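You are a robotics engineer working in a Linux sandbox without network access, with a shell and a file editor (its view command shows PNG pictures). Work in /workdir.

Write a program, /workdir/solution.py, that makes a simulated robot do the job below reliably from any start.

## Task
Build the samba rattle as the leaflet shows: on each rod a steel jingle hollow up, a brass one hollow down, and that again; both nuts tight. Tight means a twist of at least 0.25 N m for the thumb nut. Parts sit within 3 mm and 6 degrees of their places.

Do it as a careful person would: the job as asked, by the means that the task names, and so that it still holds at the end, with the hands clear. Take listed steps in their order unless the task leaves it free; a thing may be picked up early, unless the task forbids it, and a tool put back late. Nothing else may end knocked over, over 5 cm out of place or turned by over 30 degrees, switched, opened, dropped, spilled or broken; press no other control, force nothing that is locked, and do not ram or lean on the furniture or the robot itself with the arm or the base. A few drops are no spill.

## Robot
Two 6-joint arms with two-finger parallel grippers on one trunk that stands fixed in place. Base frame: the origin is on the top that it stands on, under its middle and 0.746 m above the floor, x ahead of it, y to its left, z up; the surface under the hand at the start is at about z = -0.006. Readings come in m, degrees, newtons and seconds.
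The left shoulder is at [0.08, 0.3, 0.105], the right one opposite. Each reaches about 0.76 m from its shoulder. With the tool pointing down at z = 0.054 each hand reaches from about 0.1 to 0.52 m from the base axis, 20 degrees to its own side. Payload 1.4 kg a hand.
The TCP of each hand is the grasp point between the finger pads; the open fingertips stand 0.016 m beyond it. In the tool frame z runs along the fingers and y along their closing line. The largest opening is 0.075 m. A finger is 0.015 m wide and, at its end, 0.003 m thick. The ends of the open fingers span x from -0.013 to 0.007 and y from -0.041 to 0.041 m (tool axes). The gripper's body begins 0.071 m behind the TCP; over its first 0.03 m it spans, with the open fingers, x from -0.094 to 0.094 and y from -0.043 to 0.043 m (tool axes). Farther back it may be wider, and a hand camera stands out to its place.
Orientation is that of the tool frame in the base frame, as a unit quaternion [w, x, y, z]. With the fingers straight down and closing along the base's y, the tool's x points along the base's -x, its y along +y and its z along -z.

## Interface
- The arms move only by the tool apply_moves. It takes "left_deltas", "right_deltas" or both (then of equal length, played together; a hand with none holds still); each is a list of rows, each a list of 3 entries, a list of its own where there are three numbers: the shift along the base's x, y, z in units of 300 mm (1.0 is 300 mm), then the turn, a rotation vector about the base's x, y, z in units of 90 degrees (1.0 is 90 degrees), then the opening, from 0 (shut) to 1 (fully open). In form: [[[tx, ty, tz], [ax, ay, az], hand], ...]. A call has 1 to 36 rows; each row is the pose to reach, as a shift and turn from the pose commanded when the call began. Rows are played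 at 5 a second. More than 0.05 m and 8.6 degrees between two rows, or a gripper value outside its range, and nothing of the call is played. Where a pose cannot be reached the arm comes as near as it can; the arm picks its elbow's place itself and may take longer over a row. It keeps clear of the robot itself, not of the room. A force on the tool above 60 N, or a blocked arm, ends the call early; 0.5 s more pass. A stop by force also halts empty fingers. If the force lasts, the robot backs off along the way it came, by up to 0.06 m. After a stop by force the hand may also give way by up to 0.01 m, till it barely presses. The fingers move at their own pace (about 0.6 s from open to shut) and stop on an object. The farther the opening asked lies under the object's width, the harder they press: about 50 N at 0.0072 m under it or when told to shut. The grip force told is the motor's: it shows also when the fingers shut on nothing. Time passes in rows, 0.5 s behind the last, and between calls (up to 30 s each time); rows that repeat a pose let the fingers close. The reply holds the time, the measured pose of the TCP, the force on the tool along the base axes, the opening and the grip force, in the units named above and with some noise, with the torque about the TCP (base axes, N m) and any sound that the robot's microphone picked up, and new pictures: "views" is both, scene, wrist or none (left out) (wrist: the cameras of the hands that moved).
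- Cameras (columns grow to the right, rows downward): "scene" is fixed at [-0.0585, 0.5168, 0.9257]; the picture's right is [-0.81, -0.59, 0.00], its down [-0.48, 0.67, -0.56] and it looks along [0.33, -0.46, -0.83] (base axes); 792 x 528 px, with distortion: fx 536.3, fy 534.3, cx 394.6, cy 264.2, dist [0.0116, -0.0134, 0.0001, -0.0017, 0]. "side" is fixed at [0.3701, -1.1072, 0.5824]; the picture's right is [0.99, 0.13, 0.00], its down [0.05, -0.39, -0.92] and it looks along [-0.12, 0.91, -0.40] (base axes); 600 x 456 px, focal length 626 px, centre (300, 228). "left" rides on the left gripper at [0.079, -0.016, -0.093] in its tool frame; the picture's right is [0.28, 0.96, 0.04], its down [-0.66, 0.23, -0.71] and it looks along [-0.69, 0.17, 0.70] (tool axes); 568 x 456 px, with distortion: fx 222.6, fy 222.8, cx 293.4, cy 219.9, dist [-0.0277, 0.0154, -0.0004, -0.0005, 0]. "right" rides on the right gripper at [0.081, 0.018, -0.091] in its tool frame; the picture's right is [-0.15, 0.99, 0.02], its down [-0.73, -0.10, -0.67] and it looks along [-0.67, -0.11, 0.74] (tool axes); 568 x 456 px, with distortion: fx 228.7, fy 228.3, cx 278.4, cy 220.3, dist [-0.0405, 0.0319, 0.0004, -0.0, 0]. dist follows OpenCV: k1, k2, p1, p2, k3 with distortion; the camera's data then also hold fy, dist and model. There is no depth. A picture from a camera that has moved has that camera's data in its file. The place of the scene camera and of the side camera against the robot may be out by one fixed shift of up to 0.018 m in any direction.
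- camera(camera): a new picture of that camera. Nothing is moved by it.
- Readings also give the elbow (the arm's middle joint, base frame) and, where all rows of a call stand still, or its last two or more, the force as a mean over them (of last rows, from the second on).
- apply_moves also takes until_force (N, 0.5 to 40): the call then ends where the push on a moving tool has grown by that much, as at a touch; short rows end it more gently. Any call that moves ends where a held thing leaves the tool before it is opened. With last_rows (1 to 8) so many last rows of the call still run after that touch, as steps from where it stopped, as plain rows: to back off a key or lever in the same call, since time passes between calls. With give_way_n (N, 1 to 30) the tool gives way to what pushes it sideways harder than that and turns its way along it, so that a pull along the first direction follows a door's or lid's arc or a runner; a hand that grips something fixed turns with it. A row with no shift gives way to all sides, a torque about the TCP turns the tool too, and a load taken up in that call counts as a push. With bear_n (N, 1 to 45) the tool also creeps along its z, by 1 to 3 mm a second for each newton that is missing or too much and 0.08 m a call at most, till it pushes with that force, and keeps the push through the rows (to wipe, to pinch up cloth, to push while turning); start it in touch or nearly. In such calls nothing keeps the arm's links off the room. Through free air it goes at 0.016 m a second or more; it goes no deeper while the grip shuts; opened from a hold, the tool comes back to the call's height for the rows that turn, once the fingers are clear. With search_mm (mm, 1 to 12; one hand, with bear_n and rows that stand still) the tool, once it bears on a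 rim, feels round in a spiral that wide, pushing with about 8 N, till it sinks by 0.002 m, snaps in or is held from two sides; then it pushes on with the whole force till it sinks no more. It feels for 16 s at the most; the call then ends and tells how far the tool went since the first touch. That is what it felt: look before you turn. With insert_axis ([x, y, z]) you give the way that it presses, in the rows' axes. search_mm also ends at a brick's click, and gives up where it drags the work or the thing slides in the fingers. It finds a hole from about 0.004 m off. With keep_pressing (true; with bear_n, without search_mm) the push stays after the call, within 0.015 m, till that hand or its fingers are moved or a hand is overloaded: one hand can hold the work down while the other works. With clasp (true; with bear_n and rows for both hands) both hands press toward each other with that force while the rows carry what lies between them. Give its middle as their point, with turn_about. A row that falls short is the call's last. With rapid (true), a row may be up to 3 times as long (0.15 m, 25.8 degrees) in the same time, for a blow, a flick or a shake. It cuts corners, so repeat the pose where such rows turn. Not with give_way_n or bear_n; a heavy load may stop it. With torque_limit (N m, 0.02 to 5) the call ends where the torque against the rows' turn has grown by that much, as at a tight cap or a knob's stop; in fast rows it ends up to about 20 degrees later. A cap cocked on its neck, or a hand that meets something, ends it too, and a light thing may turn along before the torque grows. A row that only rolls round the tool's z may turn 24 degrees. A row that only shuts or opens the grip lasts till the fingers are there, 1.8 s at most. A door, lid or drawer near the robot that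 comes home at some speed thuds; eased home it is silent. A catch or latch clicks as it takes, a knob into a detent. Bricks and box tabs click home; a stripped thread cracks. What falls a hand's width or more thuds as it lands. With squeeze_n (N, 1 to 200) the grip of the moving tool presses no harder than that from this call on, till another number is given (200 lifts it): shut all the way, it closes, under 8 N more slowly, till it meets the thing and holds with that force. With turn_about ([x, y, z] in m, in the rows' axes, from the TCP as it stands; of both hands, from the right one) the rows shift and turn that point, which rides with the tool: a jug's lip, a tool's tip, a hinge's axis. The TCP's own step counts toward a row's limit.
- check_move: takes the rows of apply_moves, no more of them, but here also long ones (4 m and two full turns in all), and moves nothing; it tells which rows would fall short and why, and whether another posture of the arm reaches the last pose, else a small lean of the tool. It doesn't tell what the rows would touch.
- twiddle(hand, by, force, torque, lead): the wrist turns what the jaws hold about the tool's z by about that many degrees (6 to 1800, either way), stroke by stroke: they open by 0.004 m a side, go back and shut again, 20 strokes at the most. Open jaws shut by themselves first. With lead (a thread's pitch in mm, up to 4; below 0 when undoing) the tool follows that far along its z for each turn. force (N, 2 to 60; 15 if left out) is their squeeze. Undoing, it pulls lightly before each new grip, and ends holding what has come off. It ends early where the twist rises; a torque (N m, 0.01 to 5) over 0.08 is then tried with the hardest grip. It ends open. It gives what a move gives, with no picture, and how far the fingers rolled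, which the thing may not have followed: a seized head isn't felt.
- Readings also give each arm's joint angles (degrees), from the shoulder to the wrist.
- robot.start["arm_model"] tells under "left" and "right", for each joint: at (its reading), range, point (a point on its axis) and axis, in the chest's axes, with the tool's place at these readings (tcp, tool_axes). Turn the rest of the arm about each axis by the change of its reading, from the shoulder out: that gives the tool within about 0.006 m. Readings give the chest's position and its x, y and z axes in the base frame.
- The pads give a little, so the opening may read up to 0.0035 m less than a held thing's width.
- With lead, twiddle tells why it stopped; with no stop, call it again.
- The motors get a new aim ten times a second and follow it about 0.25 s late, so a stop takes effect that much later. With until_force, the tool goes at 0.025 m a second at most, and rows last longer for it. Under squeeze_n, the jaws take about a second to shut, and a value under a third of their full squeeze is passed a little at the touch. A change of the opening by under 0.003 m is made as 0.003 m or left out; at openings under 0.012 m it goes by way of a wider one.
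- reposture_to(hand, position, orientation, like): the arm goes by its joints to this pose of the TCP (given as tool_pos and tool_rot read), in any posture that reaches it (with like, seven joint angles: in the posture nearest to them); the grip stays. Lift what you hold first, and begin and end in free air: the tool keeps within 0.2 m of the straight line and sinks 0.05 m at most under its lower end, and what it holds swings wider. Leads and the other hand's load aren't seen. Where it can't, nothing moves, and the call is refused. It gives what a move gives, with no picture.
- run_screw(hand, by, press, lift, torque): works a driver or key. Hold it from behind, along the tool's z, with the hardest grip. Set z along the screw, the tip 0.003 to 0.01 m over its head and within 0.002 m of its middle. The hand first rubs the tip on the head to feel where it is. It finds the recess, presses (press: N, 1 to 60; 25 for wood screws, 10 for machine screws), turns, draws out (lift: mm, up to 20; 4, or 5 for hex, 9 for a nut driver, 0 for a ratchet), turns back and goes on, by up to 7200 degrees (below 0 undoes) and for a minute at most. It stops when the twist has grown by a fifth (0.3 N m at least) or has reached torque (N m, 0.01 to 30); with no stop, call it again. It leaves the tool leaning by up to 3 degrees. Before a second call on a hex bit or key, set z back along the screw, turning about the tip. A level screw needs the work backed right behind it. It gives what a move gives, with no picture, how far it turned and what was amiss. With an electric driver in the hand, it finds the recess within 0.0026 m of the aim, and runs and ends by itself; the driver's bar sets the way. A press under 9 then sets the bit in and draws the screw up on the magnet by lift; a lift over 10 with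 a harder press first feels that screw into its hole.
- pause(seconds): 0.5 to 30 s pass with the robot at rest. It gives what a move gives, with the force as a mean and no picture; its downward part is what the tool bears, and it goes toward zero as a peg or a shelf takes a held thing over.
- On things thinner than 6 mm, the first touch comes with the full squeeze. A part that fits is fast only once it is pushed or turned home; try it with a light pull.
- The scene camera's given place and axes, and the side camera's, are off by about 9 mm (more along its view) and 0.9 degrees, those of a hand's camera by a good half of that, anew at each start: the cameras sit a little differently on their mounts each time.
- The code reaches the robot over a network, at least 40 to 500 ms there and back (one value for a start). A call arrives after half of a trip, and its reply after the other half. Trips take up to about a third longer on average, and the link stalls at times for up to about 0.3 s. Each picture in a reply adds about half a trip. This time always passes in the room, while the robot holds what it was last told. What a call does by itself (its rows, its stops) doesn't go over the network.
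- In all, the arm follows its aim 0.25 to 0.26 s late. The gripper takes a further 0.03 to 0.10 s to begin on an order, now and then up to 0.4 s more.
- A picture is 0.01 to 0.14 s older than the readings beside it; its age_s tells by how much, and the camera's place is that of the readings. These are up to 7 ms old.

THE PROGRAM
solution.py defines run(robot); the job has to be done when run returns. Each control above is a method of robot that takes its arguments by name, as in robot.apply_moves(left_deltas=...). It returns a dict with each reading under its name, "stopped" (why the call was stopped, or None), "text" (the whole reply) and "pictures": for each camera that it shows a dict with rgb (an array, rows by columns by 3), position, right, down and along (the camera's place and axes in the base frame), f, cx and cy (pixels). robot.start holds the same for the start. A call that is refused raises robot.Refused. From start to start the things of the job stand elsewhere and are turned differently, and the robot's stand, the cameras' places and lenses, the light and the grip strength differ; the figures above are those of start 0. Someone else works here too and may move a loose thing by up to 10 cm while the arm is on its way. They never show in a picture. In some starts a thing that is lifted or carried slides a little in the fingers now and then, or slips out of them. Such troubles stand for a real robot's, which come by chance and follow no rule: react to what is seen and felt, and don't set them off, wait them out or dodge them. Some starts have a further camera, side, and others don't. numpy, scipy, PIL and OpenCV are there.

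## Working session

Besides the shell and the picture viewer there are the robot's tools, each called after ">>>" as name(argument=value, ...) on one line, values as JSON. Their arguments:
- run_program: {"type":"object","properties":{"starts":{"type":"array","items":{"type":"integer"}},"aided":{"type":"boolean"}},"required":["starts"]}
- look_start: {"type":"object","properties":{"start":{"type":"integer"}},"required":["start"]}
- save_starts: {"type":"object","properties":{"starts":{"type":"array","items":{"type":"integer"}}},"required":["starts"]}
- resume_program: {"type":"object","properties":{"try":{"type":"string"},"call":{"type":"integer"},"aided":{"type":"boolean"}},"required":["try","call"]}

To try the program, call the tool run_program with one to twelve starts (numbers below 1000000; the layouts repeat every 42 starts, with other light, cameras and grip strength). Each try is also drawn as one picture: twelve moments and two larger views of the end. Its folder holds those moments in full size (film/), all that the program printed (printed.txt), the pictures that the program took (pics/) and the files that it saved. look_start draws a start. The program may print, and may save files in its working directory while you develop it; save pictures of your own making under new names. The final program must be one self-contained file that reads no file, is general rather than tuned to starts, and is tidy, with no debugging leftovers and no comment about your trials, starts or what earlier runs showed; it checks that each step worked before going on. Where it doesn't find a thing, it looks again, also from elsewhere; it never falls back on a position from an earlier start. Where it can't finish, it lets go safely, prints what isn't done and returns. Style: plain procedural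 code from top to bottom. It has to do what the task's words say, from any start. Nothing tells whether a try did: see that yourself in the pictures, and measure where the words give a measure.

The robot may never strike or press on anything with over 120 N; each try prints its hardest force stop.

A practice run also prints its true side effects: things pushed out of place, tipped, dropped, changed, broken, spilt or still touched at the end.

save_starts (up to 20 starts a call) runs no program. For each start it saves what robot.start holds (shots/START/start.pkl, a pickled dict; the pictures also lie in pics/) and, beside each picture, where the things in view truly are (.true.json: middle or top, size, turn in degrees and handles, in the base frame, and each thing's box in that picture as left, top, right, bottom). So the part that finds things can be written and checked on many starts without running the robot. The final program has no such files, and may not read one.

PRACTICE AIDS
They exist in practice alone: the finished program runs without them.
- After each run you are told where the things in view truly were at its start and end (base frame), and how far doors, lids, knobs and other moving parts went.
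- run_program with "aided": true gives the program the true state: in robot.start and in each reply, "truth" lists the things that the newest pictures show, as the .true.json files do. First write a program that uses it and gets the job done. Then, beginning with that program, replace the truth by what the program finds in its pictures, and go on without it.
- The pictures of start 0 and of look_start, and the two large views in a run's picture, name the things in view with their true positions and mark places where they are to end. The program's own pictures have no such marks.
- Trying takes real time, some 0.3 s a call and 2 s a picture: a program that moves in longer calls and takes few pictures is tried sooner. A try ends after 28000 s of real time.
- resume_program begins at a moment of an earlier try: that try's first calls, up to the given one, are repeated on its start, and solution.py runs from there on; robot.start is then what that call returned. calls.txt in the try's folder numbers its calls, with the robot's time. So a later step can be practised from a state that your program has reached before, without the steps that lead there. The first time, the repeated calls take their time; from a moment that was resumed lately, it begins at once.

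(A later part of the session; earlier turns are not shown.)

```bash
cd /workdir && cat src/60_plan.py src/70_work.py
```

```text
# ---------------------------------------------------------------- planning

WIDTH = {"steel": 43.5 * MM, "brass": 43.5 * MM, "sleeve": 17.5 * MM, "rail": 32 * MM, "nut": 25 * MM}
HELD_AT = {"steel": 7 * MM, "brass": 7 * MM, "sleeve": 6 * MM, "rail": 8 * MM, "nut": 10 * MM}  # along the fingers
MOUTH = {"steel": -5 * MM, "brass": 3.5 * MM, "sleeve": -22.5 * MM, "rail": -5 * MM, "nut": -10 * MM}  # of its hole
PIN_TOP = {"steel": 72.8 * MM, "brass": 72.8 * MM, "sleeve": 87.5 * MM, "rail": 87.5 * MM, "nut": 87.5 * MM}
DEPTH = {"steel": 26 * MM, "brass": 26 * MM, "sleeve": 36 * MM, "rail": 25.5 * MM, "nut": 8 * MM}  # where it is let go
CARRY_HEIGHT = 150 * MM
PITCHES = np.arange(0, 50, 6) * DEG

# The hand as balls: x, y, z and radius. A finger's y is measured outward from its pad.
FINGER_BALLS = MM * np.array([[5, 1.5, 13, 3], [-3, 1.5, 13, 3], [4, 2, 3, 4], [-12, 2, 3, 4], [3, 3, -9, 5],
                              [-20, 3, -9, 5], [1, 6, -22, 7], [-28, 6, -22, 7], [0, 10, -40, 10], [-20, 10, -40, 10],
                              [-42, 10, -42, 10], [0, 16, -60, 11], [-48, 16, -58, 11]])
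BODY_BALLS = MM * np.array([[x, y, -78, 14] for x in (-75, -40, -8) for y in (-42, -14, 14, 42)]
                           + [[-44, 0, -120, 36], [15, 0, -115, 12], [45, 0, -115, 12], [88, 0, -103, 26]])
WRIST_BALLS = MM * np.array([[-100, 0, -190, 36]])
ROBOT_COLUMNS = MM * np.array([[0, 0, 60, 48], [0, 0, 1000, 28], [60, 300, 160, 55], [60, -300, 160, 55]])


def hand_balls(arm, joints, opening):
    fingers = [(FINGER_BALLS + [0, opening / 2, 0, 0]) * [1, side, 1, 1] for side in (1, -1)]
    balls, tool = np.vstack(fingers + [BODY_BALLS, arm.load]), true_pose(arm, joints)
    wrist = tool @ inverse(chain(arm, joints)[0]) @ chain(arm, joints * [1, 1, 1, 1, 1, 0])[0]
    return np.vstack([carry(tool, balls[:, :3]), carry(wrist, WRIST_BALLS[:, :3])]), np.r_[balls[:, 3], WRIST_BALLS[:, 3]]


def columns_of(kind, place):
    """A part as upright columns: x, y, top and radius."""
    if kind == "frame":
        local = [(x, 18, 19) for x in range(-168, 169, 14)] + [(x, 74, 2) for x in RODS] + [(x, 89, 3) for x in POSTS]
    elif kind == "rail":
        local = [(x, 5, 17) for x in range(-112, 113, 14)]
    else:
        local = {"sleeve": [(0, z, 9) for z in (-22, 0, 22)], "nut": [(0, 8, 13)]}.get(kind, [(0, 3, 22)])
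    x, top, radius = MM * np.array(local).T
    return np.c_[carry(place, np.c_[x, 0 * x, top]), radius]


def obstacles(shop, arm, without=None):
    """The columns that an arm has to keep off: the parts, the robot's stands and the other arm."""
    things = [("frame", shop.frame)] + [(part.kind, part.place) for part in shop.loose if part is not without]
    things += [(part.kind, shop.frame @ part.place) for part in shop.built if part is not without]
    centres, radii = hand_balls(arm.other, arm.other.rest, 0)
    links = chain(arm.other, arm.other.rest)[2]
    links = np.vstack([links, np.linspace(links[1], links[2], 5), np.linspace(links[2], links[3], 5)])
    return np.vstack([columns_of(*thing) for thing in things]
                     + [ROBOT_COLUMNS, np.c_[centres, radii], np.c_[links + UP * 55 * MM, np.full(len(links), 55 * MM)]])


def crowding(shop, columns, arm, joints, opening):
    """How badly the hand at these joint angles crowds things, walls and leaflet; over 1 it may touch."""
    centres, radii = hand_balls(arm, joints, opening)
    beside = norm(centres[:, None, :2] - columns[:, :2]) - columns[:, 3]
    over = centres[:, 2:] - columns[:, 2]
    gaps = np.hypot(beside.clip(0), over.clip(0)) + np.maximum(beside, over).clip(None, 0)
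    room = (gaps.min(axis=1) - radii).min()
    ground = (centres[:, 2] - 1.3 * radii).min()
    walls = (inside_table(shop, centres) - radii + 0.1 * centres[:, 2]).min()
    return max(0, 1 - room / (9 * MM)) ** 2 * 2 + max(0, -ground / (2 * MM)) + max(0, 1 - walls / (25 * MM))


def strain(joints):
    """How near the elbow is to being stretched out or folded up; over 1 the hand is hard to steer."""
    return max(0, abs(joints[2] / DEG - 88) - 42) ** 2 / 400


def hand_pose(point, depth, bearing, pitch):
    """The tool with a point between its fingers, facing along the bearing and reaching out by the pitch."""
    return pose(point, rot(UP * bearing) @ rot([0, np.pi - pitch, 0])) @ pose([0, 0, -depth])


def overhead(arm, tool, height=CARRY_HEIGHT):
    """Joint angles straight above a tool pose, with the hand reaching out as far as that takes."""
    high = at_height(tool, max(height, tool[2, 3]))
    hinge = unit(np.cross(high[:3, 3] - arm.points[0], UP))
    for pitch in np.arange(0, 45, 4) * DEG:
        joints = joints_for(arm, nudged(high, np.r_[0, 0, 0, hinge * pitch]), margin=1.5 * DEG)
        if joints is not None and joints[2] > 28 * DEG:
            return joints
    return None


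def stance_cost(shop, columns, arm, tool, opening, rise):
    """What speaks against a tool pose, and against rising straight up from it."""
    cost = sum(other is arm and norm(step_between(tool, failed) / np.repeat([40 * MM, 25 * DEG], 3)) < 1
               for other, failed in shop.failed)
    for height in (rise, 0):
        joints = joints_for(arm, raised(tool, height), margin=3 * DEG)
        if joints is None:
            return np.inf
        cost += crowding(shop, columns, arm, joints, opening) + strain(joints)
    return cost


def best_stance(shop, columns, arm, kind, place, rise, pitch):
    """The cost and the tool pose of the best way to hold a part at a place, and to rise from there."""
    ahead = heading(place[:3, 3] - arm.points[0])
    if kind == "rail":
        turns = [wrapped(heading(place[:3, 0]) - ahead + half) for half in (0, np.pi)]
    else:
        turns = np.arange(-105, 106, 15) * DEG
    best = np.inf, None
    for turn in sorted(turns, key=abs):
        if 0.25 * turn ** 2 < best[0]:
            tool = hand_pose(place[:3, 3], HELD_AT[kind], ahead + turn, pitch)
            cost = 0.25 * turn ** 2 + stance_cost(shop, columns, arm, tool, WIDTH[kind] + 13 * MM, rise)
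            best = min(best, (cost, tool), key=lambda stance: stance[0])
    return best


def plan_move(shop, part, x, arms, pitches=PITCHES):
    """The arm and the two tool poses with which to take a part and to leave it on the pin at x."""
    kind, best = part.kind, SimpleNamespace(cost=np.inf, leave=None)
    target = shop.frame @ pose([x * MM, 0, PIN_TOP[kind] - DEPTH[kind] - MOUTH[kind]])
    columns = {arm.side: obstacles(shop, arm, without=part) for arm in arms}
    for pitch, arm in product(pitches, arms):
        cost = (pitch / (30 * DEG)) ** 2
        if cost < best.cost and max(norm(place[:3, 3] - arm.points[0]) for place in (part.place, target)) < 0.72:
            taking, take = best_stance(shop, columns[arm.side], arm, kind, part.place, 40 * MM, pitch)
            if cost + taking < best.cost:
                leaving, leave = best_stance(shop, columns[arm.side], arm, kind, target, DEPTH[kind] + 12 * MM, pitch)
                if cost + taking + leaving < best.cost:
                    best = SimpleNamespace(cost=cost + taking + leaving, arm=arm, kind=kind, part=part, x=x,
                                           pitch=pitch, take=take, leave=leave)
                    best.dbg = round(pitch / DEG), round(float(taking), 2), round(float(leaving), 2)  # dev
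    return best


def next_job(shop, kind, pins):
    """Share the loose parts of a kind out among the pins, and give the easiest of these moves, if any."""
    parts = sorted((part for part in shop.loose if part.kind == kind), key=lambda part: -apart(part.place, shop.frame))
    jobs = [[plan_move(shop, part, x, shop.arms) for x in pins] for part in parts[:len(pins)]]
    costs = np.array([[min(job.cost, 1000) for job in row] for row in jobs]).reshape(-1, len(pins))
    shared = [jobs[row][column] for row, column in zip(*linear_sum_assignment(costs)) if costs[row, column] < 1000]
    return min(shared, key=lambda job: job.cost, default=None)


def travel(shop, arm, goal):
    """Go to these joint angles well above the table, by the way that has the most room."""
    columns, start = obstacles(shop, arm), arm.joints
    ways = [[goal], [np.r_[start[0], goal[1:]], goal], [np.r_[goal[0], start[1:]], goal],
            [np.r_[start[0], FOLDED[1:5], start[5]], np.r_[goal[0], FOLDED[1:5], goal[5]], goal]]
    costs = [0.1 * len(way) + max(crowding(shop, columns, arm, joints, arm.grip)
                                  + max(0, CARRY_HEIGHT - 10 * MM - true_pose(arm, joints)[2, 3]) / (10 * MM)
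                                  for joints in filled_in(arm, way, 40 * MM)) for way in ways]
    way = ways[np.argmin(costs)]
    if follow(arm, way[:-1] + [goal + lead(goal - start)]):    # a larger lag up here means that the aim was lost
        arm.aim = arm.joints + arm.drag + np.clip(arm.aim - arm.joints - arm.drag, -FRICTION, FRICTION)


def rise(arm, straight_up=25 * MM):
    """Lift the hand out from among the things, to the height at which it travels."""
    if tool_now(arm)[2, 3] < CARRY_HEIGHT - 10 * MM:
        straight(arm, raised(tool_now(arm), straight_up))
        path = [overhead(arm, tool_now(arm), height) for height in (90 * MM, 120 * MM, CARRY_HEIGHT)]
        follow(arm, [joints + lead(joints - arm.joints) for joints in path if joints is not None] or [arm.joints])


def park(shop, arm):
    if np.abs(arm.rest - arm.joints).max() > 3 * DEG:
        rise(arm)
        travel(shop, arm, arm.rest)


def come_over(shop, arm, tool, height):
    """Bring the hand to this height over a tool pose."""
    path = [overhead(arm, tool, max(height, level)) for level in (CARRY_HEIGHT, 110 * MM, 0)]
    require(all(joints is not None for joints in path), "the hand cannot get there")
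    rise(arm)
    travel(shop, arm, path[0])
    require(apart(tool_now(arm), tool) < 15 * MM, "the hand did not get there")
    if height < CARRY_HEIGHT:
        follow(arm, [joints + lead(joints - arm.joints) for joints in path[1:]], 14 * MM)


# ---------------------------------------------------------------- close looks

def see_part(arm, part, most):
    """Look at a loose part again and correct its place by up to so many mm. Gives how well it was seen."""
    view, shape = look(arm), SHAPES[part.kind]
    guess = searched([view], shape, [part.place], level_shifts(most, 1))
    place, support = fitted([view], shape, guess, play_of(part.kind, guess))
    note("part", step_between(part.place, place) * SHOW, round(support, 2))  # dev
    sketch(view, (part.kind, place))  # dev
    if support > 0.2:
        part.place = place
    return support


def see_held(job, view):
    """Find how the part sits in the fingers, and blank it out of the view."""
    inner = SimpleNamespace(**{**vars(view), "mask": hand_mask(view, holding=True)})
    shape, gripped = SHAPES[job.kind], view.tool @ job.first_grasp
    across = unit(np.cross(gripped[:3, 3] - view.camera[:3, 3], view.tool[:3, 1]))
    guesses = [gripped @ pose(axes=rot([0, tilt * DEG, 0])) for tilt in (0, -4, 4, -9, 9, -15, 15)]
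    guess = searched([inner], shape, guesses, np.arange(-10, 10.1, 0.5)[:, None] * MM * across)
    slide = 1 * MM + 0.4 * norm(guess[:3, 3] - gripped[:3, 3])
    spread = np.array([slide, 0.25 * MM, slide, 0.5 * DEG, 3 * DEG, (15 if job.kind == "nut" else 0.5) * DEG])
    place, support = fitted([inner], shape, guess, spread)
    if support > 0.2:
        job.grasp = inverse(view.tool) @ place
    note("held", step_between(job.first_grasp, inverse(view.tool) @ place) * SHOW, round(lean(place) / DEG, 1), round(support, 2))  # dev
    sketch(view, (job.kind, view.tool @ job.grasp))  # dev
    outline = pixels(view, carry(view.tool @ job.grasp, np.clip(shape[-1][1], -0.08, 0.13)))
    cv2.fillConvexPoly(view.mask, cv2.convexHull(outline.round().astype(np.int32)), 0)


def see_on_pin(views, frame, kind, x, seat):
    """The pose of a part that should be on the pin at x, at its seat or higher up, or None."""
    guess = frame @ pose([x * MM, 0, seat])
    near, heights = best_views(views, guess) or views, np.arange(-1, (PIN_TOP[kind] - MOUTH[kind] - seat) / MM)
    guess = searched(near, SHAPES[kind], [raised(guess, up * MM) for up in heights[1::3]], corners(*[(-1, 0, 1)] * 3))
    place, support = fitted(near, SHAPES[kind], guess, leeway(0.3, 1.5, 2, 15 if kind == "nut" else 0.5))
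    note("on pin", step_between(frame @ pose([x * MM, 0, seat]), place) * SHOW, round(support, 2))  # dev
    sketch(views[-1], (kind, place))  # dev
    return place if support > 0.25 else None


def check_seat(shop, views):
    """Make sure that the newest part is down on its pin."""
    part, frame = shop.built[-1], seek_frame(shop, views)
    place = see_on_pin(views, frame, part.kind, part.place[0, 3] / MM, part.place[2, 3])
    require(place is not None, "it is not on the frame")
    require((inverse(frame @ part.place) @ place)[2, 3] < 4 * MM, "it is not down")


def look_over(shop):
    """Pictures of the whole table. A hand that holds something only looks from where it is."""
    views = [look(arm) for arm in shop.arms if holding(arm)]
    for arm in shop.arms:
        if not holding(arm):
            rise(arm)
            park(shop, arm.other)
            arm.grip, arm.load = FULL_OPENING, np.zeros((0, 4))
            travel(shop, arm, SURVEY[0])
            views += sweep(arm)
    return views


# ---------------------------------------------------------------- taking and fitting parts

# Where a part is tried on its pin: in mm along the camera's view, and for the rail's far end also across it.
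PECKS = MM * np.array([[0, 0], [0, 1.5], [-1.2, 0], [0, -1.5], [1.2, 0], [0, 0], [-1.2, 1.5], [1.2, -1.5], [-2.4, 0],
                       [2.4, 0], [0, 2.8], [-1.2, -1.5], [1.2, 1.5], [0, -2.8], [-3.6, 0], [3.6, 0]])
BLUR = 0.6 * MM    # a held part looks this much nearer than it is


def take(shop, job):
    """Pick the part up, and note its pose in the tool frame."""
    arm, part, kind = job.arm, job.part, job.kind
    point = UP * HELD_AT[kind]
    park(shop, arm.other)
    arm.grip = WIDTH[kind] + 30 * MM
    come_over(shop, arm, job.take, job.take[2, 3] + 50 * MM)
    if see_part(arm, part, 12) < 0.35:
        shop.empty.append(part.place)
        raise RuntimeError("it is not where it was")
    arm.grip = WIDTH[kind] + 13 * MM
    job.take = pose(part.place[:3, 3] - carry(job.take, point)) @ job.take
    straight(arm, raised(job.take, 38 * MM))
    bring(arm, point, part.place[:3, 3] + UP * 38 * MM, 2 * MM)
    require(apart(tool_now(arm), job.take) < 4 * MM, "the hand did not get over it")
    straight(arm, job.take, 6 * MM)
    require(tool_now(arm)[2, 3] < job.take[2, 3] + 8 * MM, "the fingers met something")
    see_part(arm, part, 3)
    bring(arm, point, part.place[:3, 3], 1 * MM)
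    set_grip(arm, WIDTH[kind] - 8 * MM)
    require(holding(arm), "the fingers closed on nothing")
    tool = tool_now(arm)
    job.grasp = job.first_grasp = inverse(tool) @ pose(part.place[:3, 3], rot(UP * bearing_of(tool)))
    job.grasp[1, 3] = 0
    note("gripped", round(arm.opening / MM, 1), arm.reply[arm.side + "_grip_force"], job.grasp[:3, 3] / MM)  # dev
    shop.loose = [other for other in shop.loose if other is not part]
    if kind == "rail":
        arm.load = np.c_[carry(job.grasp, corners((-110, -60, 60, 110), [0], [0])), np.full(4, 20 * MM)]
    rise(arm)


def gauge(shop, job, along=4, across=3):
    """Measure the held part and the pin's tip. The rail hides the frame, except in a wide look."""
    require(holding(job.arm), "it slipped out of the fingers")
    view = look(job.arm)
    see_held(job, view)
    job.mouth = carry(job.grasp, [BLUR * (job.kind != "rail"), 0, MOUTH[job.kind]])
    if job.kind != "rail" or along > 4:
        job.frame = find_frame(shop, [view], [shop.frame], along, across)
    job.tip = carry(job.frame, [job.x * MM, 0, PIN_TOP[job.kind]])
    return view


def depth_on_pin(job):
    return job.tip[2] - carry(tool_now(job.arm), job.mouth)[2]


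def tipping(job):
    """How far the part has turned in the fingers."""
    return lean(inverse(job.first_grasp) @ job.grasp)


def hovering(job, gap):
    """The tool pose that has the held part level, with its hole this far over the pin."""
    bearing = bearing_of(job.leave)
    if job.kind == "rail":
        bearing += wrapped(2 * (heading(job.frame[:3, 0]) - bearing)) / 2
    upright = (job.grasp if job.kind == "rail" or tipping(job) > 4 * DEG else job.first_grasp)[:3, 2]
    for extra in np.arange(0, 16, 2) * DEG:
        axes = hand_pose(job.tip, 0, bearing, np.arctan2(-upright[0], -upright[2]) + extra)[:3, :3]
        tool = pose(job.tip + UP * gap - axes @ job.mouth, axes)
        if job.kind == "rail" or joints_for(job.arm, tool) is not None:
            break
    return tool


def line_up(shop, job, aside, turn):
    """Bring the hole close over the pin's tip, or this far aside of where the tip is seen."""
    arm = job.arm
    for _ in range(4):
        tool = gauge(shop, job).tool
        levers = jacobian(arm, arm.joints, job.mouth)
        target = job.tip + aside + levers[:3, 1] / levers[2, 1] * 4 * MM
        miss = target - carry(tool, job.mouth)
        skew = wrapped(2 * (heading(job.frame[:3, 0]) + turn - heading((tool @ job.grasp)[:3, 0]))) / 2
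        skew *= job.kind == "rail"
        note("miss", miss / MM, round(skew / DEG, 2))  # dev
        if norm(miss[:2]) < 0.6 * MM and abs(miss[2]) < 2 * MM and abs(skew) < 0.25 * DEG:
            return
        if abs(skew) > 0.15 * DEG:
            nudge(arm, skew / levers[5, 5] * np.eye(6)[5])
        bring(arm, job.mouth, target, 0.4 * MM)


def sight_past_rail(shop, job):
    """Hold the rail aside for a look at the frame."""
    aside = rot(UP * bearing_of(job.leave)) @ [-95 * MM, -55 * MM * np.sign(job.arm.mount[1, 3]), 45 * MM]
    straight(job.arm, raised(job.leave, 45 * MM))
    straight(job.arm, pose(aside) @ job.leave)
    gauge(shop, job, 100, 8)
    straight(job.arm, hovering(job, 20 * MM))


def thread_on(shop, job):
    """Get the pin's tip into the held part's hole, by light pecks."""
    arm, planned, error = job.arm, shop.frame, np.zeros(3)
    ahead = rot(UP * bearing_of(job.leave))
    park(shop, arm.other)
    come_over(shop, arm, job.leave, CARRY_HEIGHT)
    for count, (along, across) in enumerate(PECKS * [1, job.kind == "rail"]):
        if job.kind == "rail" and count % 5 == 0:
            sight_past_rail(shop, job)
        elif count == 0:
            gauge(shop, job, 100, 8)
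        require(apart(shop.frame, planned) < 14 * MM, "the frame has moved")
        require(tipping(job) < 14 * DEG, "it has tipped in the fingers")
        if depth_on_pin(job) < -12 * MM or lean(tool_now(arm) @ job.grasp) > 6 * DEG:
            straight(arm, hovering(job, 11 * MM))
        line_up(shop, job, error + ahead @ [along, across / 2, 0], across / (212 * MM))
        sink(arm, job.mouth, 10 * MM - error[2] - depth_on_pin(job))
        ray = job.tip - gauge(shop, job).camera[:3, 3]
        note("sunk", (job.tip - carry(tool_now(arm), job.mouth)) @ ahead / MM, arm.reply[arm.side + "_ft_force"])  # dev
        if depth_on_pin(job) > 5 * MM:
            return
        if job.kind != "rail":    # a touch at an unexpected height shows that the distance was misjudged
            error = -0.5 * np.clip(depth_on_pin(job), -2 * MM, 2 * MM) * unit(ray) / min(unit(ray)[2], -0.6)
        sink(arm, job.mouth, -5 * MM)
    raise RuntimeError("it did not go on")


def slide_down(job):
    """Lower the threaded part along its pin, with small hops where it catches."""
    arm = job.arm
    bottom = raised(tool_now(arm), depth_on_pin(job) - DEPTH[job.kind])
    for hop in range(12):
        aside = pose(rot(UP * 2.4 * hop) @ [0.4 * MM * np.sqrt(hop), 0, 0])
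        if hop:
            straight(arm, aside @ at_height(bottom, tool_now(arm)[2, 3] + 3 * MM), press=0)
        straight(arm, aside @ bottom, 6 * MM, press=1)
        note("down", (job.tip - carry(tool_now(arm), job.mouth)) / MM, arm.reply[arm.side + "_ft_force"])  # dev
        if depth_on_pin(job) > DEPTH[job.kind] - 3.5 * MM or not holding(arm):
            return
    require(job.kind != "rail", "it catches on the posts")


def let_go(arm, kind):
    set_grip(arm, WIDTH[kind] + 13 * MM)
    arm.load = np.zeros((0, 4))
    rise(arm, 45 * MM)


def put_back(shop, job):
    """Bring the held part down where it was taken."""
    arm, centre = job.arm, job.grasp[:3, 3]
    park(shop, arm.other)
    come_over(shop, arm, job.take, job.take[2, 3] + 40 * MM)
    straight(arm, raised(job.take, 20 * MM))
    for along in PECKS[:, 0]:
        bring(arm, centre, job.part.place[:3, 3] + rot(UP * bearing_of(job.take)) @ [along, 0, 15 * MM], 0.4 * MM)
        straight(arm, raised(tool_now(arm), -15 * MM), 4 * MM, press=0)
        note("back", (carry(tool_now(arm), centre) - job.part.place[:3, 3]) / MM)  # dev
        if carry(tool_now(arm), centre)[2] < job.part.place[2, 3] + 3 * MM:
            return


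def succeeds(what, step, *arguments):
    """Do a step, and say what went wrong if it fails."""
    try:
        step(*arguments)
    except RuntimeError as trouble:
        print(f"{what}: {trouble}")
        note("TROUBLE", trouble)  # dev
        return False
    return True


def put_on(shop, job):
    thread_on(shop, job)
    slide_down(job)


def deliver(shop, job):
    """Bring a part down on its pin, from another side if need be, or else back to where it was."""
    take(shop, job)
    for attempt in range(3):
        if succeeds(job.kind, put_on, shop, job):
            return
        require(holding(job.arm), "it has to be found again")
        rise(job.arm, 45 * MM)
        shop.failed.append((job.arm, job.leave))
        seek_frame(shop, look_over(shop))
        job.leave = plan_move(shop, job.part, job.x, [job.arm], [job.pitch]).leave
        if job.leave is None or tipping(job) > 10 * DEG:
            break
    put_back(shop, job)
    raise RuntimeError("it was put back")


def add_part(shop, kind, pins, seat):
    """Put a loose part of this kind on one of the pins, and tell on which."""
    for _ in range(5):
        job = next_job(shop, kind, pins)
        if job is None:
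            views = look_over(shop)
        else:
            note("PLAN", kind, job.x, job.arm.side, job.dbg)  # dev
            delivered = succeeds(kind, deliver, shop, job)
            let_go(job.arm, kind)
            shop.built.append(SimpleNamespace(kind=kind, place=pose([job.x * MM, 0, seat])))
            if delivered and succeeds(kind, check_seat, shop, [look(job.arm)]):
                return job.x
            views = look_over(shop)
            if succeeds(kind, check_seat, shop, views):
                return job.x
            shop.built.pop()
            shop.failed.append((job.arm, job.take))
        take_stock(shop, views)
        checkpoint(shop)  # dev
    raise RuntimeError(f"a {kind} could not be fitted")
```

```bash
cd /workdir && cat src/80_nuts.py src/90_run.py dev/harness.py dev/state.py dev/t0.py; ls dev; ls runs | tail -30
```

```text
# ---------------------------------------------------------------- tightening the nuts

TIGHT = 0.45          # N m, with a good margin over what is asked
HOLD = 10             # N on the handle
NUT_SEAT = 82.8 * MM  # where a nut ends
HANDLE = 158          # mm along the frame
TURNED_AT = 11 * MM   # along the fingers


def plan_hold(shop, arm, x):
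    """The tool pose in which shut fingers rest on the handle at x, or None."""
    point, columns = carry(shop.frame, [x * MM, 0, 18 * MM]), obstacles(shop, arm)
    best = 4, None
    for pitch, turn in product(PITCHES, (0, -30 * DEG, 30 * DEG)):
        cost = (pitch / (30 * DEG)) ** 2 + 0.25 * turn ** 2
        if cost < best[0]:
            tool = hand_pose(point, 16 * MM, heading(point - arm.points[0]) + turn, pitch)
            cost += stance_cost(shop, columns, arm, raised(tool, 12 * MM), 0, 20 * MM)
            best = min(best, (cost, tool), key=lambda stance: stance[0])
    return best[1]


def hold_down(shop, arm, tool):
    """Press on a handle with shut fingers, and stay there."""
    arm.grip = 40 * MM
    come_over(shop, arm, tool, tool[2, 3] + 50 * MM)
    planned = shop.frame
    tool = find_frame(shop, [look(arm)], [planned], 12, 8) @ inverse(planned) @ tool
    arm.grip = 13 * MM
    straight(arm, raised(tool, 12 * MM))
    bring(arm, np.zeros(3), tool[:3, 3] + UP * 10 * MM, 1.5 * MM)
    straight(arm, tool, 4 * MM, press=2)
    arm.rest = arm.joints
    follow(arm, [arm.rest], 4 * MM, press=HOLD)
    note("hold", step_between(tool, tool_now(arm)) * SHOW, arm.reply[arm.side + "_ft_force"])  # dev
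    require(norm(tool_now(arm)[:3, 3] - tool[:3, 3]) < 7 * MM, "the other hand did not come to rest on the handle")


def plan_strokes(shop, arm, nut):
    """The pitch and the first and last bearing of the widest clockwise stroke that has room."""
    centre, columns = carry(shop.frame, nut.place[:3, 3]), obstacles(shop, arm, without=nut)
    bearings = heading(centre - arm.points[0]) + np.arange(90, -91, -15) * DEG
    best = 0, None
    for pitch in PITCHES:
        free = [stance_cost(shop, columns, arm, hand_pose(centre + UP * 8 * MM, TURNED_AT, bearing, pitch),
                            40 * MM, 8 * MM) < 0.8 for bearing in bearings]
        for first, last in combinations(range(len(bearings)), 2):
            worth = (last - first) * np.cos(1.5 * pitch)
            if all(free[first:last + 1]) and worth > best[0]:
                best = worth, SimpleNamespace(arm=arm, pitch=pitch, first=bearings[first], last=bearings[last])
    return best[1]


def swing(stroke, centre, start, end, **options):
    """Turn the hand about the vertical through a point, from one bearing to another."""
    arm, path = stroke.arm, [stroke.arm.joints]
    for bearing in np.linspace(start, end, int(abs(end - start) / (7 * DEG)) + 2):
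        path.append(joints_for(arm, hand_pose(centre, TURNED_AT, bearing, stroke.pitch), path[-1], margin=-2 * DEG))
        require(path[-1] is not None, "the hand cannot turn there")
    ways = np.gradient(path[1:], axis=0)
    return follow(arm, [joints + lead(3 * way) for joints, way in zip(path[1:], ways)], **options)


def wind(stroke, centre, held):
    """Turn the gripped nut through one stroke, slowly where it resists. Gives the bearing reached and the twist."""
    arm, bearing, slowly, twist, resisted = stroke.arm, stroke.first, True, 0, 0
    idle = arm.reply[arm.side + "_torque"][2]
    while bearing > stroke.last and twist < TIGHT:
        goal = max(bearing - 3 * DEG, stroke.last) if slowly else stroke.last
        went = swing(stroke, centre, bearing, goal, press=3 if held else 18, torque_limit=1 if slowly else 0.2)
        if held and not went:    # a stop also ends the other hand's push
            follow(arm.other, [arm.other.rest], 4 * MM, press=HOLD)
        lag = wrapped(bearing_of(tool_now(arm)) - goal)
        twist = min(arm.reply[arm.side + "_torque"][2] - idle, 1.2 * STIFFNESS[5] * lag) if went else 0
        bearing, slowly = goal if went else goal + lag, twist > 0.15 or not went
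        resisted = (resisted + 3 * DEG) * slowly
        require(resisted < 75 * DEG, "the frame or the fingers give way")
        note("wind", round((stroke.first - bearing) / DEG), went, round(lag / DEG, 1), round(arm.reply[arm.side + "_torque"][2] - idle, 2), arm.reply["left_ft_force"], arm.reply["right_ft_force"], round(arm.opening / MM, 1))  # dev
    return bearing + wrapped(bearing_of(tool_now(arm)) - bearing), twist


def see_nut(shop, arm, nut):
    """The middle of a nut on its post."""
    views = [look(arm)]
    frame = find_frame(shop, views, [shop.frame], 6, 5)
    place = see_on_pin(views, frame, "nut", nut.place[0, 3] / MM, NUT_SEAT)
    require(place is not None, "it is not on its post")
    nut.place = at_height(nut.place, (inverse(frame) @ place)[2, 3])
    return place[:3, 3]


def tighten(shop, nut):
    """Screw a nut down until it is tight, while the other hand holds the frame by its far handle."""
    x = nut.place[0, 3] / MM
    arm = shop.arms[bool(x * shop.frame[1, 0] < 0)]
    helper = arm.other
    hold = plan_hold(shop, helper, -np.sign(x) * HANDLE)
    if not plan_strokes(shop, arm, nut):
        arm, helper, hold = helper, arm, None
    if hold is None:
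        park(shop, helper)
    else:
        park(shop, arm)
        hold_down(shop, helper, hold)
    stroke = plan_strokes(shop, arm, nut)
    require(stroke, "there is no room to turn it")
    note("STROKE", x, arm.side, hold is not None, round(stroke.pitch / DEG), round((stroke.first - stroke.last) / DEG))  # dev
    arm.grip = WIDTH["nut"] + 15 * MM
    come_over(shop, arm, hand_pose(carry(shop.frame, nut.place[:3, 3]), TURNED_AT, stroke.first, stroke.pitch), 135 * MM)
    centre = see_nut(shop, arm, nut)
    for height in (22 * MM, 3 * MM):
        straight(arm, hand_pose(centre + UP * height, TURNED_AT, stroke.first, stroke.pitch))
    for _ in range(int(10 * 2 * np.pi / (stroke.first - stroke.last))):
        centre = see_nut(shop, arm, nut)
        bring(arm, UP * TURNED_AT, centre, 1.2 * MM)
        set_grip(arm, WIDTH["nut"] - 9 * MM)
        require(holding(arm), "the fingers closed on nothing")
        bearing, twist = wind(stroke, centre, hold is not None)
        set_grip(arm, WIDTH["nut"] + 15 * MM)
        if twist >= TIGHT:
            require(nut.place[2, 3] < NUT_SEAT + 3 * MM, "it jams before it is down")
            return
        swing(stroke, centre + UP * 2 * MM, bearing, stroke.first)
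    require(False, "it turns without getting tight")


def clear_away(shop):
    """Take both hands off the work, the one that is higher first."""
    for arm in sorted(shop.arms, key=lambda arm: -tool_now(arm)[2, 3]):
        if holding(arm):
            set_grip(arm, arm.opening + 15 * MM)
        arm.rest = FOLDED
        park(shop, arm)


# ---------------------------------------------------------------- the job

# The leaflet's steps: the kind of part, the pins that each get one, and the height at which it sits.
STEPS = [("steel", RODS, 22.3 * MM), ("brass", RODS, 23.3 * MM), ("steel", RODS, 33 * MM), ("brass", RODS, 34 * MM),
         ("sleeve", POSTS, 40 * MM), ("rail", [0], 67.5 * MM), ("nut", POSTS, 89.3 * MM)]


def run(robot):
    shop = survey(robot)
    try:
        for kind, pins, seat in STEPS:
            checkpoint(shop)  # dev
            pins = list(pins)
            while pins:
                pins.remove(add_part(shop, kind, pins, seat))
        for nut in shop.built[-2:] + shop.built[-2:-1]:
            checkpoint(shop)  # dev
            for attempt in range(4):
                tight = succeeds("nut", tighten, shop, nut)
                clear_away(shop)
                if tight:
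                    break
                seek_frame(shop, look_over(shop))
            require(tight, "a nut is not tight")
        print("The rattle is built and both nuts are tight.")
    except RuntimeError as trouble:
        print(f"Not finished: {trouble}.")
        clear_away(shop)


# ---- dev harness
import pickle as _pk, time as _tm
_LOG=[]
class _Rec:
    def __init__(s,r):
        s._r=r;s.start=r.start;s.Refused=r.Refused;s.n=0;s._note('start',{},r.start)
    def _note(s,name,kw,r):
        _LOG.append((name,kw,{k:(v if k!='pictures' else {c:{a:b for a,b in p.items() if a!='rgb'} for c,p in v.items()}) for k,v in r.items()}))
    def __getattr__(s,name):
        if name.startswith('__'): raise AttributeError(name)
        def f(**kw):
            s.n+=1
            try: r=getattr(s._r,name)(**kw)
            except s.Refused as e:
                _LOG.append((name,kw,{'refused':str(e),'pictures':{}}));raise
            s._note(name,kw,r)
            if r.get('stopped') or 'out of reach' in r['text']: note('!!',name,r.get('stopped'),[v for k,v in r.items() if 'out of reach' in k])
            for k,v in r.items():
                if 'sound' in k or 'heard' in k: note('!! sound',v)
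            return r
        return f
_run=run
def run(robot):
    global _R
    _R=_Rec(robot)
    try: _run(_R)
    finally:
        if type(robot).__name__!='Replay': _pk.dump(_LOG,open('log.pkl','wb'))
        print('cpu',round(_tm.process_time()))
SHOW=np.repeat([1e3,1/DEG],3)
np.set_printoptions(precision=2,suppress=True,linewidth=200)
def note(*a): print(_R.n,*a,file=open('notes.txt','a'))
def sketch(view,*things):
    _LOG[-1][2]['sketch']=(view.arm.side,view.camera,view.tool,view.opening,view.joints,_LOG[-1][2].get('sketch',[()])[-1]+things)
def checkpoint(shop):
    for a in shop.arms: a.robot=None
    shop.robot=None;rep=[a.reply for a in shop.arms]
    for a in shop.arms: a.reply={k:v for k,v in a.reply.items() if k!='pictures'}
    _pk.dump(shop,open(f'shop{_R.n}.pkl','wb'));note('checkpoint')
    for a in shop.arms: a.robot=_R
    shop.robot=_R
def restore(robot):
    import zlib,base64
    shop=_pk.loads(zlib.decompress(base64.b64decode(_STATE)));shop.robot=robot;shop.table=shop.table.astype(np.float32)*0.004
    for a in shop.arms: a.robot=robot
    return shop
import sys,pickle,zlib,base64,numpy as np
s=pickle.load(open(sys.argv[1],'rb'));s.table=(s.table/0.004).round().clip(-30,30).astype(np.int8)
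open('/tmp/state.py','w').write('\n_STATE=%r\n'%base64.b64encode(zlib.compress(pickle.dumps(s),9)))
import sys,time;sys.path.insert(0,'/workdir/dev')
from replay import *
exec(source())
STARTS=(3,12,14,21,22,24,26,29,33,37)
def load(s,run=None):
    R=Replay(run or f'007_start{s}');arms=[make_arm(R,h) for h in('left','right')];V={}
    for a in arms:
        V[a.side]=[make_view(a,R.start['pictures'][a.side])]
        for i in range(1,len(R.L)):
            if 'left_tool_pos' not in R.L[i][2]: continue
            take_readings(a,R.L[i][2])
            if a.side in R.L[i][2]['pictures'] and a.joints[0]>-25*DEG: V[a.side].append(make_view(a,R.get(i)['pictures'][a.side]))
    T={}
    for _,_,r in R.L:
        for t in r.get('truth',[]): T[t['name'],tuple(np.round(t['centre'],2))]=t
    return R,arms,V,list(T.values())
def bgr(v): return np.clip(v.image[...,::-1],0,255).astype(np.uint8).copy()
def dots(im,uv,col,s=1):
    for u in uv:
        if np.abs(u).max()<3000: cv2.circle(im,(int(round((u[0]+.5)*s-.5)),int(round((u[1]+.5)*s-.5))),0 if s<3 else 1,col,-1)
def loadc(s,name='rough'):
    R,arms,V,T=load(s)
    for a,x in zip(arms,pickle.load(open(f'/workdir/dev/cache/{name}{s}.pkl','rb'))):
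        a.errors,a.mount,a.balance=x
        for v in V[a.side]:
            v.image=v.image*a.balance;place_view(v);v.mask=hand_mask(v)
    return R,arms,V,T
NUTS={3:[(99,159),(193,149)],12:[(614-360,313),(657-360,354)],14:[(818-720,301),(920-720,228)],21:[(1172-1080,281),(1319-1080,271)],22:[(1622-1440,191),(1662-1440,189)],
24:[(96,824-560),(137,880-560)],26:[(560-360,949-560),(534-360,1020-560)],29:[(831-720,803-560),(910-720,806-560)],33:[(1272-1080,762-560),(1295-1080,781-560)],37:[(1647-1440,781-560),(1658-1440,826-560)]}
NUTS={s:[np.array([(x/0.8+50)*CELL,(y/0.8+150)*CELL,0])+MAP[0,0] for x,y in v] for s,v in NUTS.items()}
def note(*a): pass
if os.path.exists('/tmp/a.png'): os.remove('/tmp/a.png')
ba1.pkl
ba1.py
ba2.pkl
ba2.py
bench.py
cache
calls.py
e1.py
e2.py
e3.py
ed.py
finger.pkl
fingerfit.py
fingerfit2.py
fr.py
harness.py
ins.py
jobs.py
kin.py
lag.py
lib0.py
lib1.py
m_drop.py
m_first.py
m_fric.py
m_nut0.py
m_nut1.py
m_nut2.py
m_nut3.py
m_nut4.py
m_survey.py
mkposes.py
mont.py
n.sh
poses.pkl
reg.py
replay.py
sk.py
slips.py
state.py
t0.py
topdown.py
truths.py
vis0.py
008_start1
008_start3
009_start1
010_start0
010_start1
010_start12
010_start3
011_start12
012_start12
013_start12
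014_start12
015_start0
015_start1
015_start2
015_start3
015_start4
015_start5
016_start0
016_start10
016_start14
016_start25
016_start30
016_start4
016_start6
016_start7
016_start8
018_start13
018_start22
018_start29
018_start72
```

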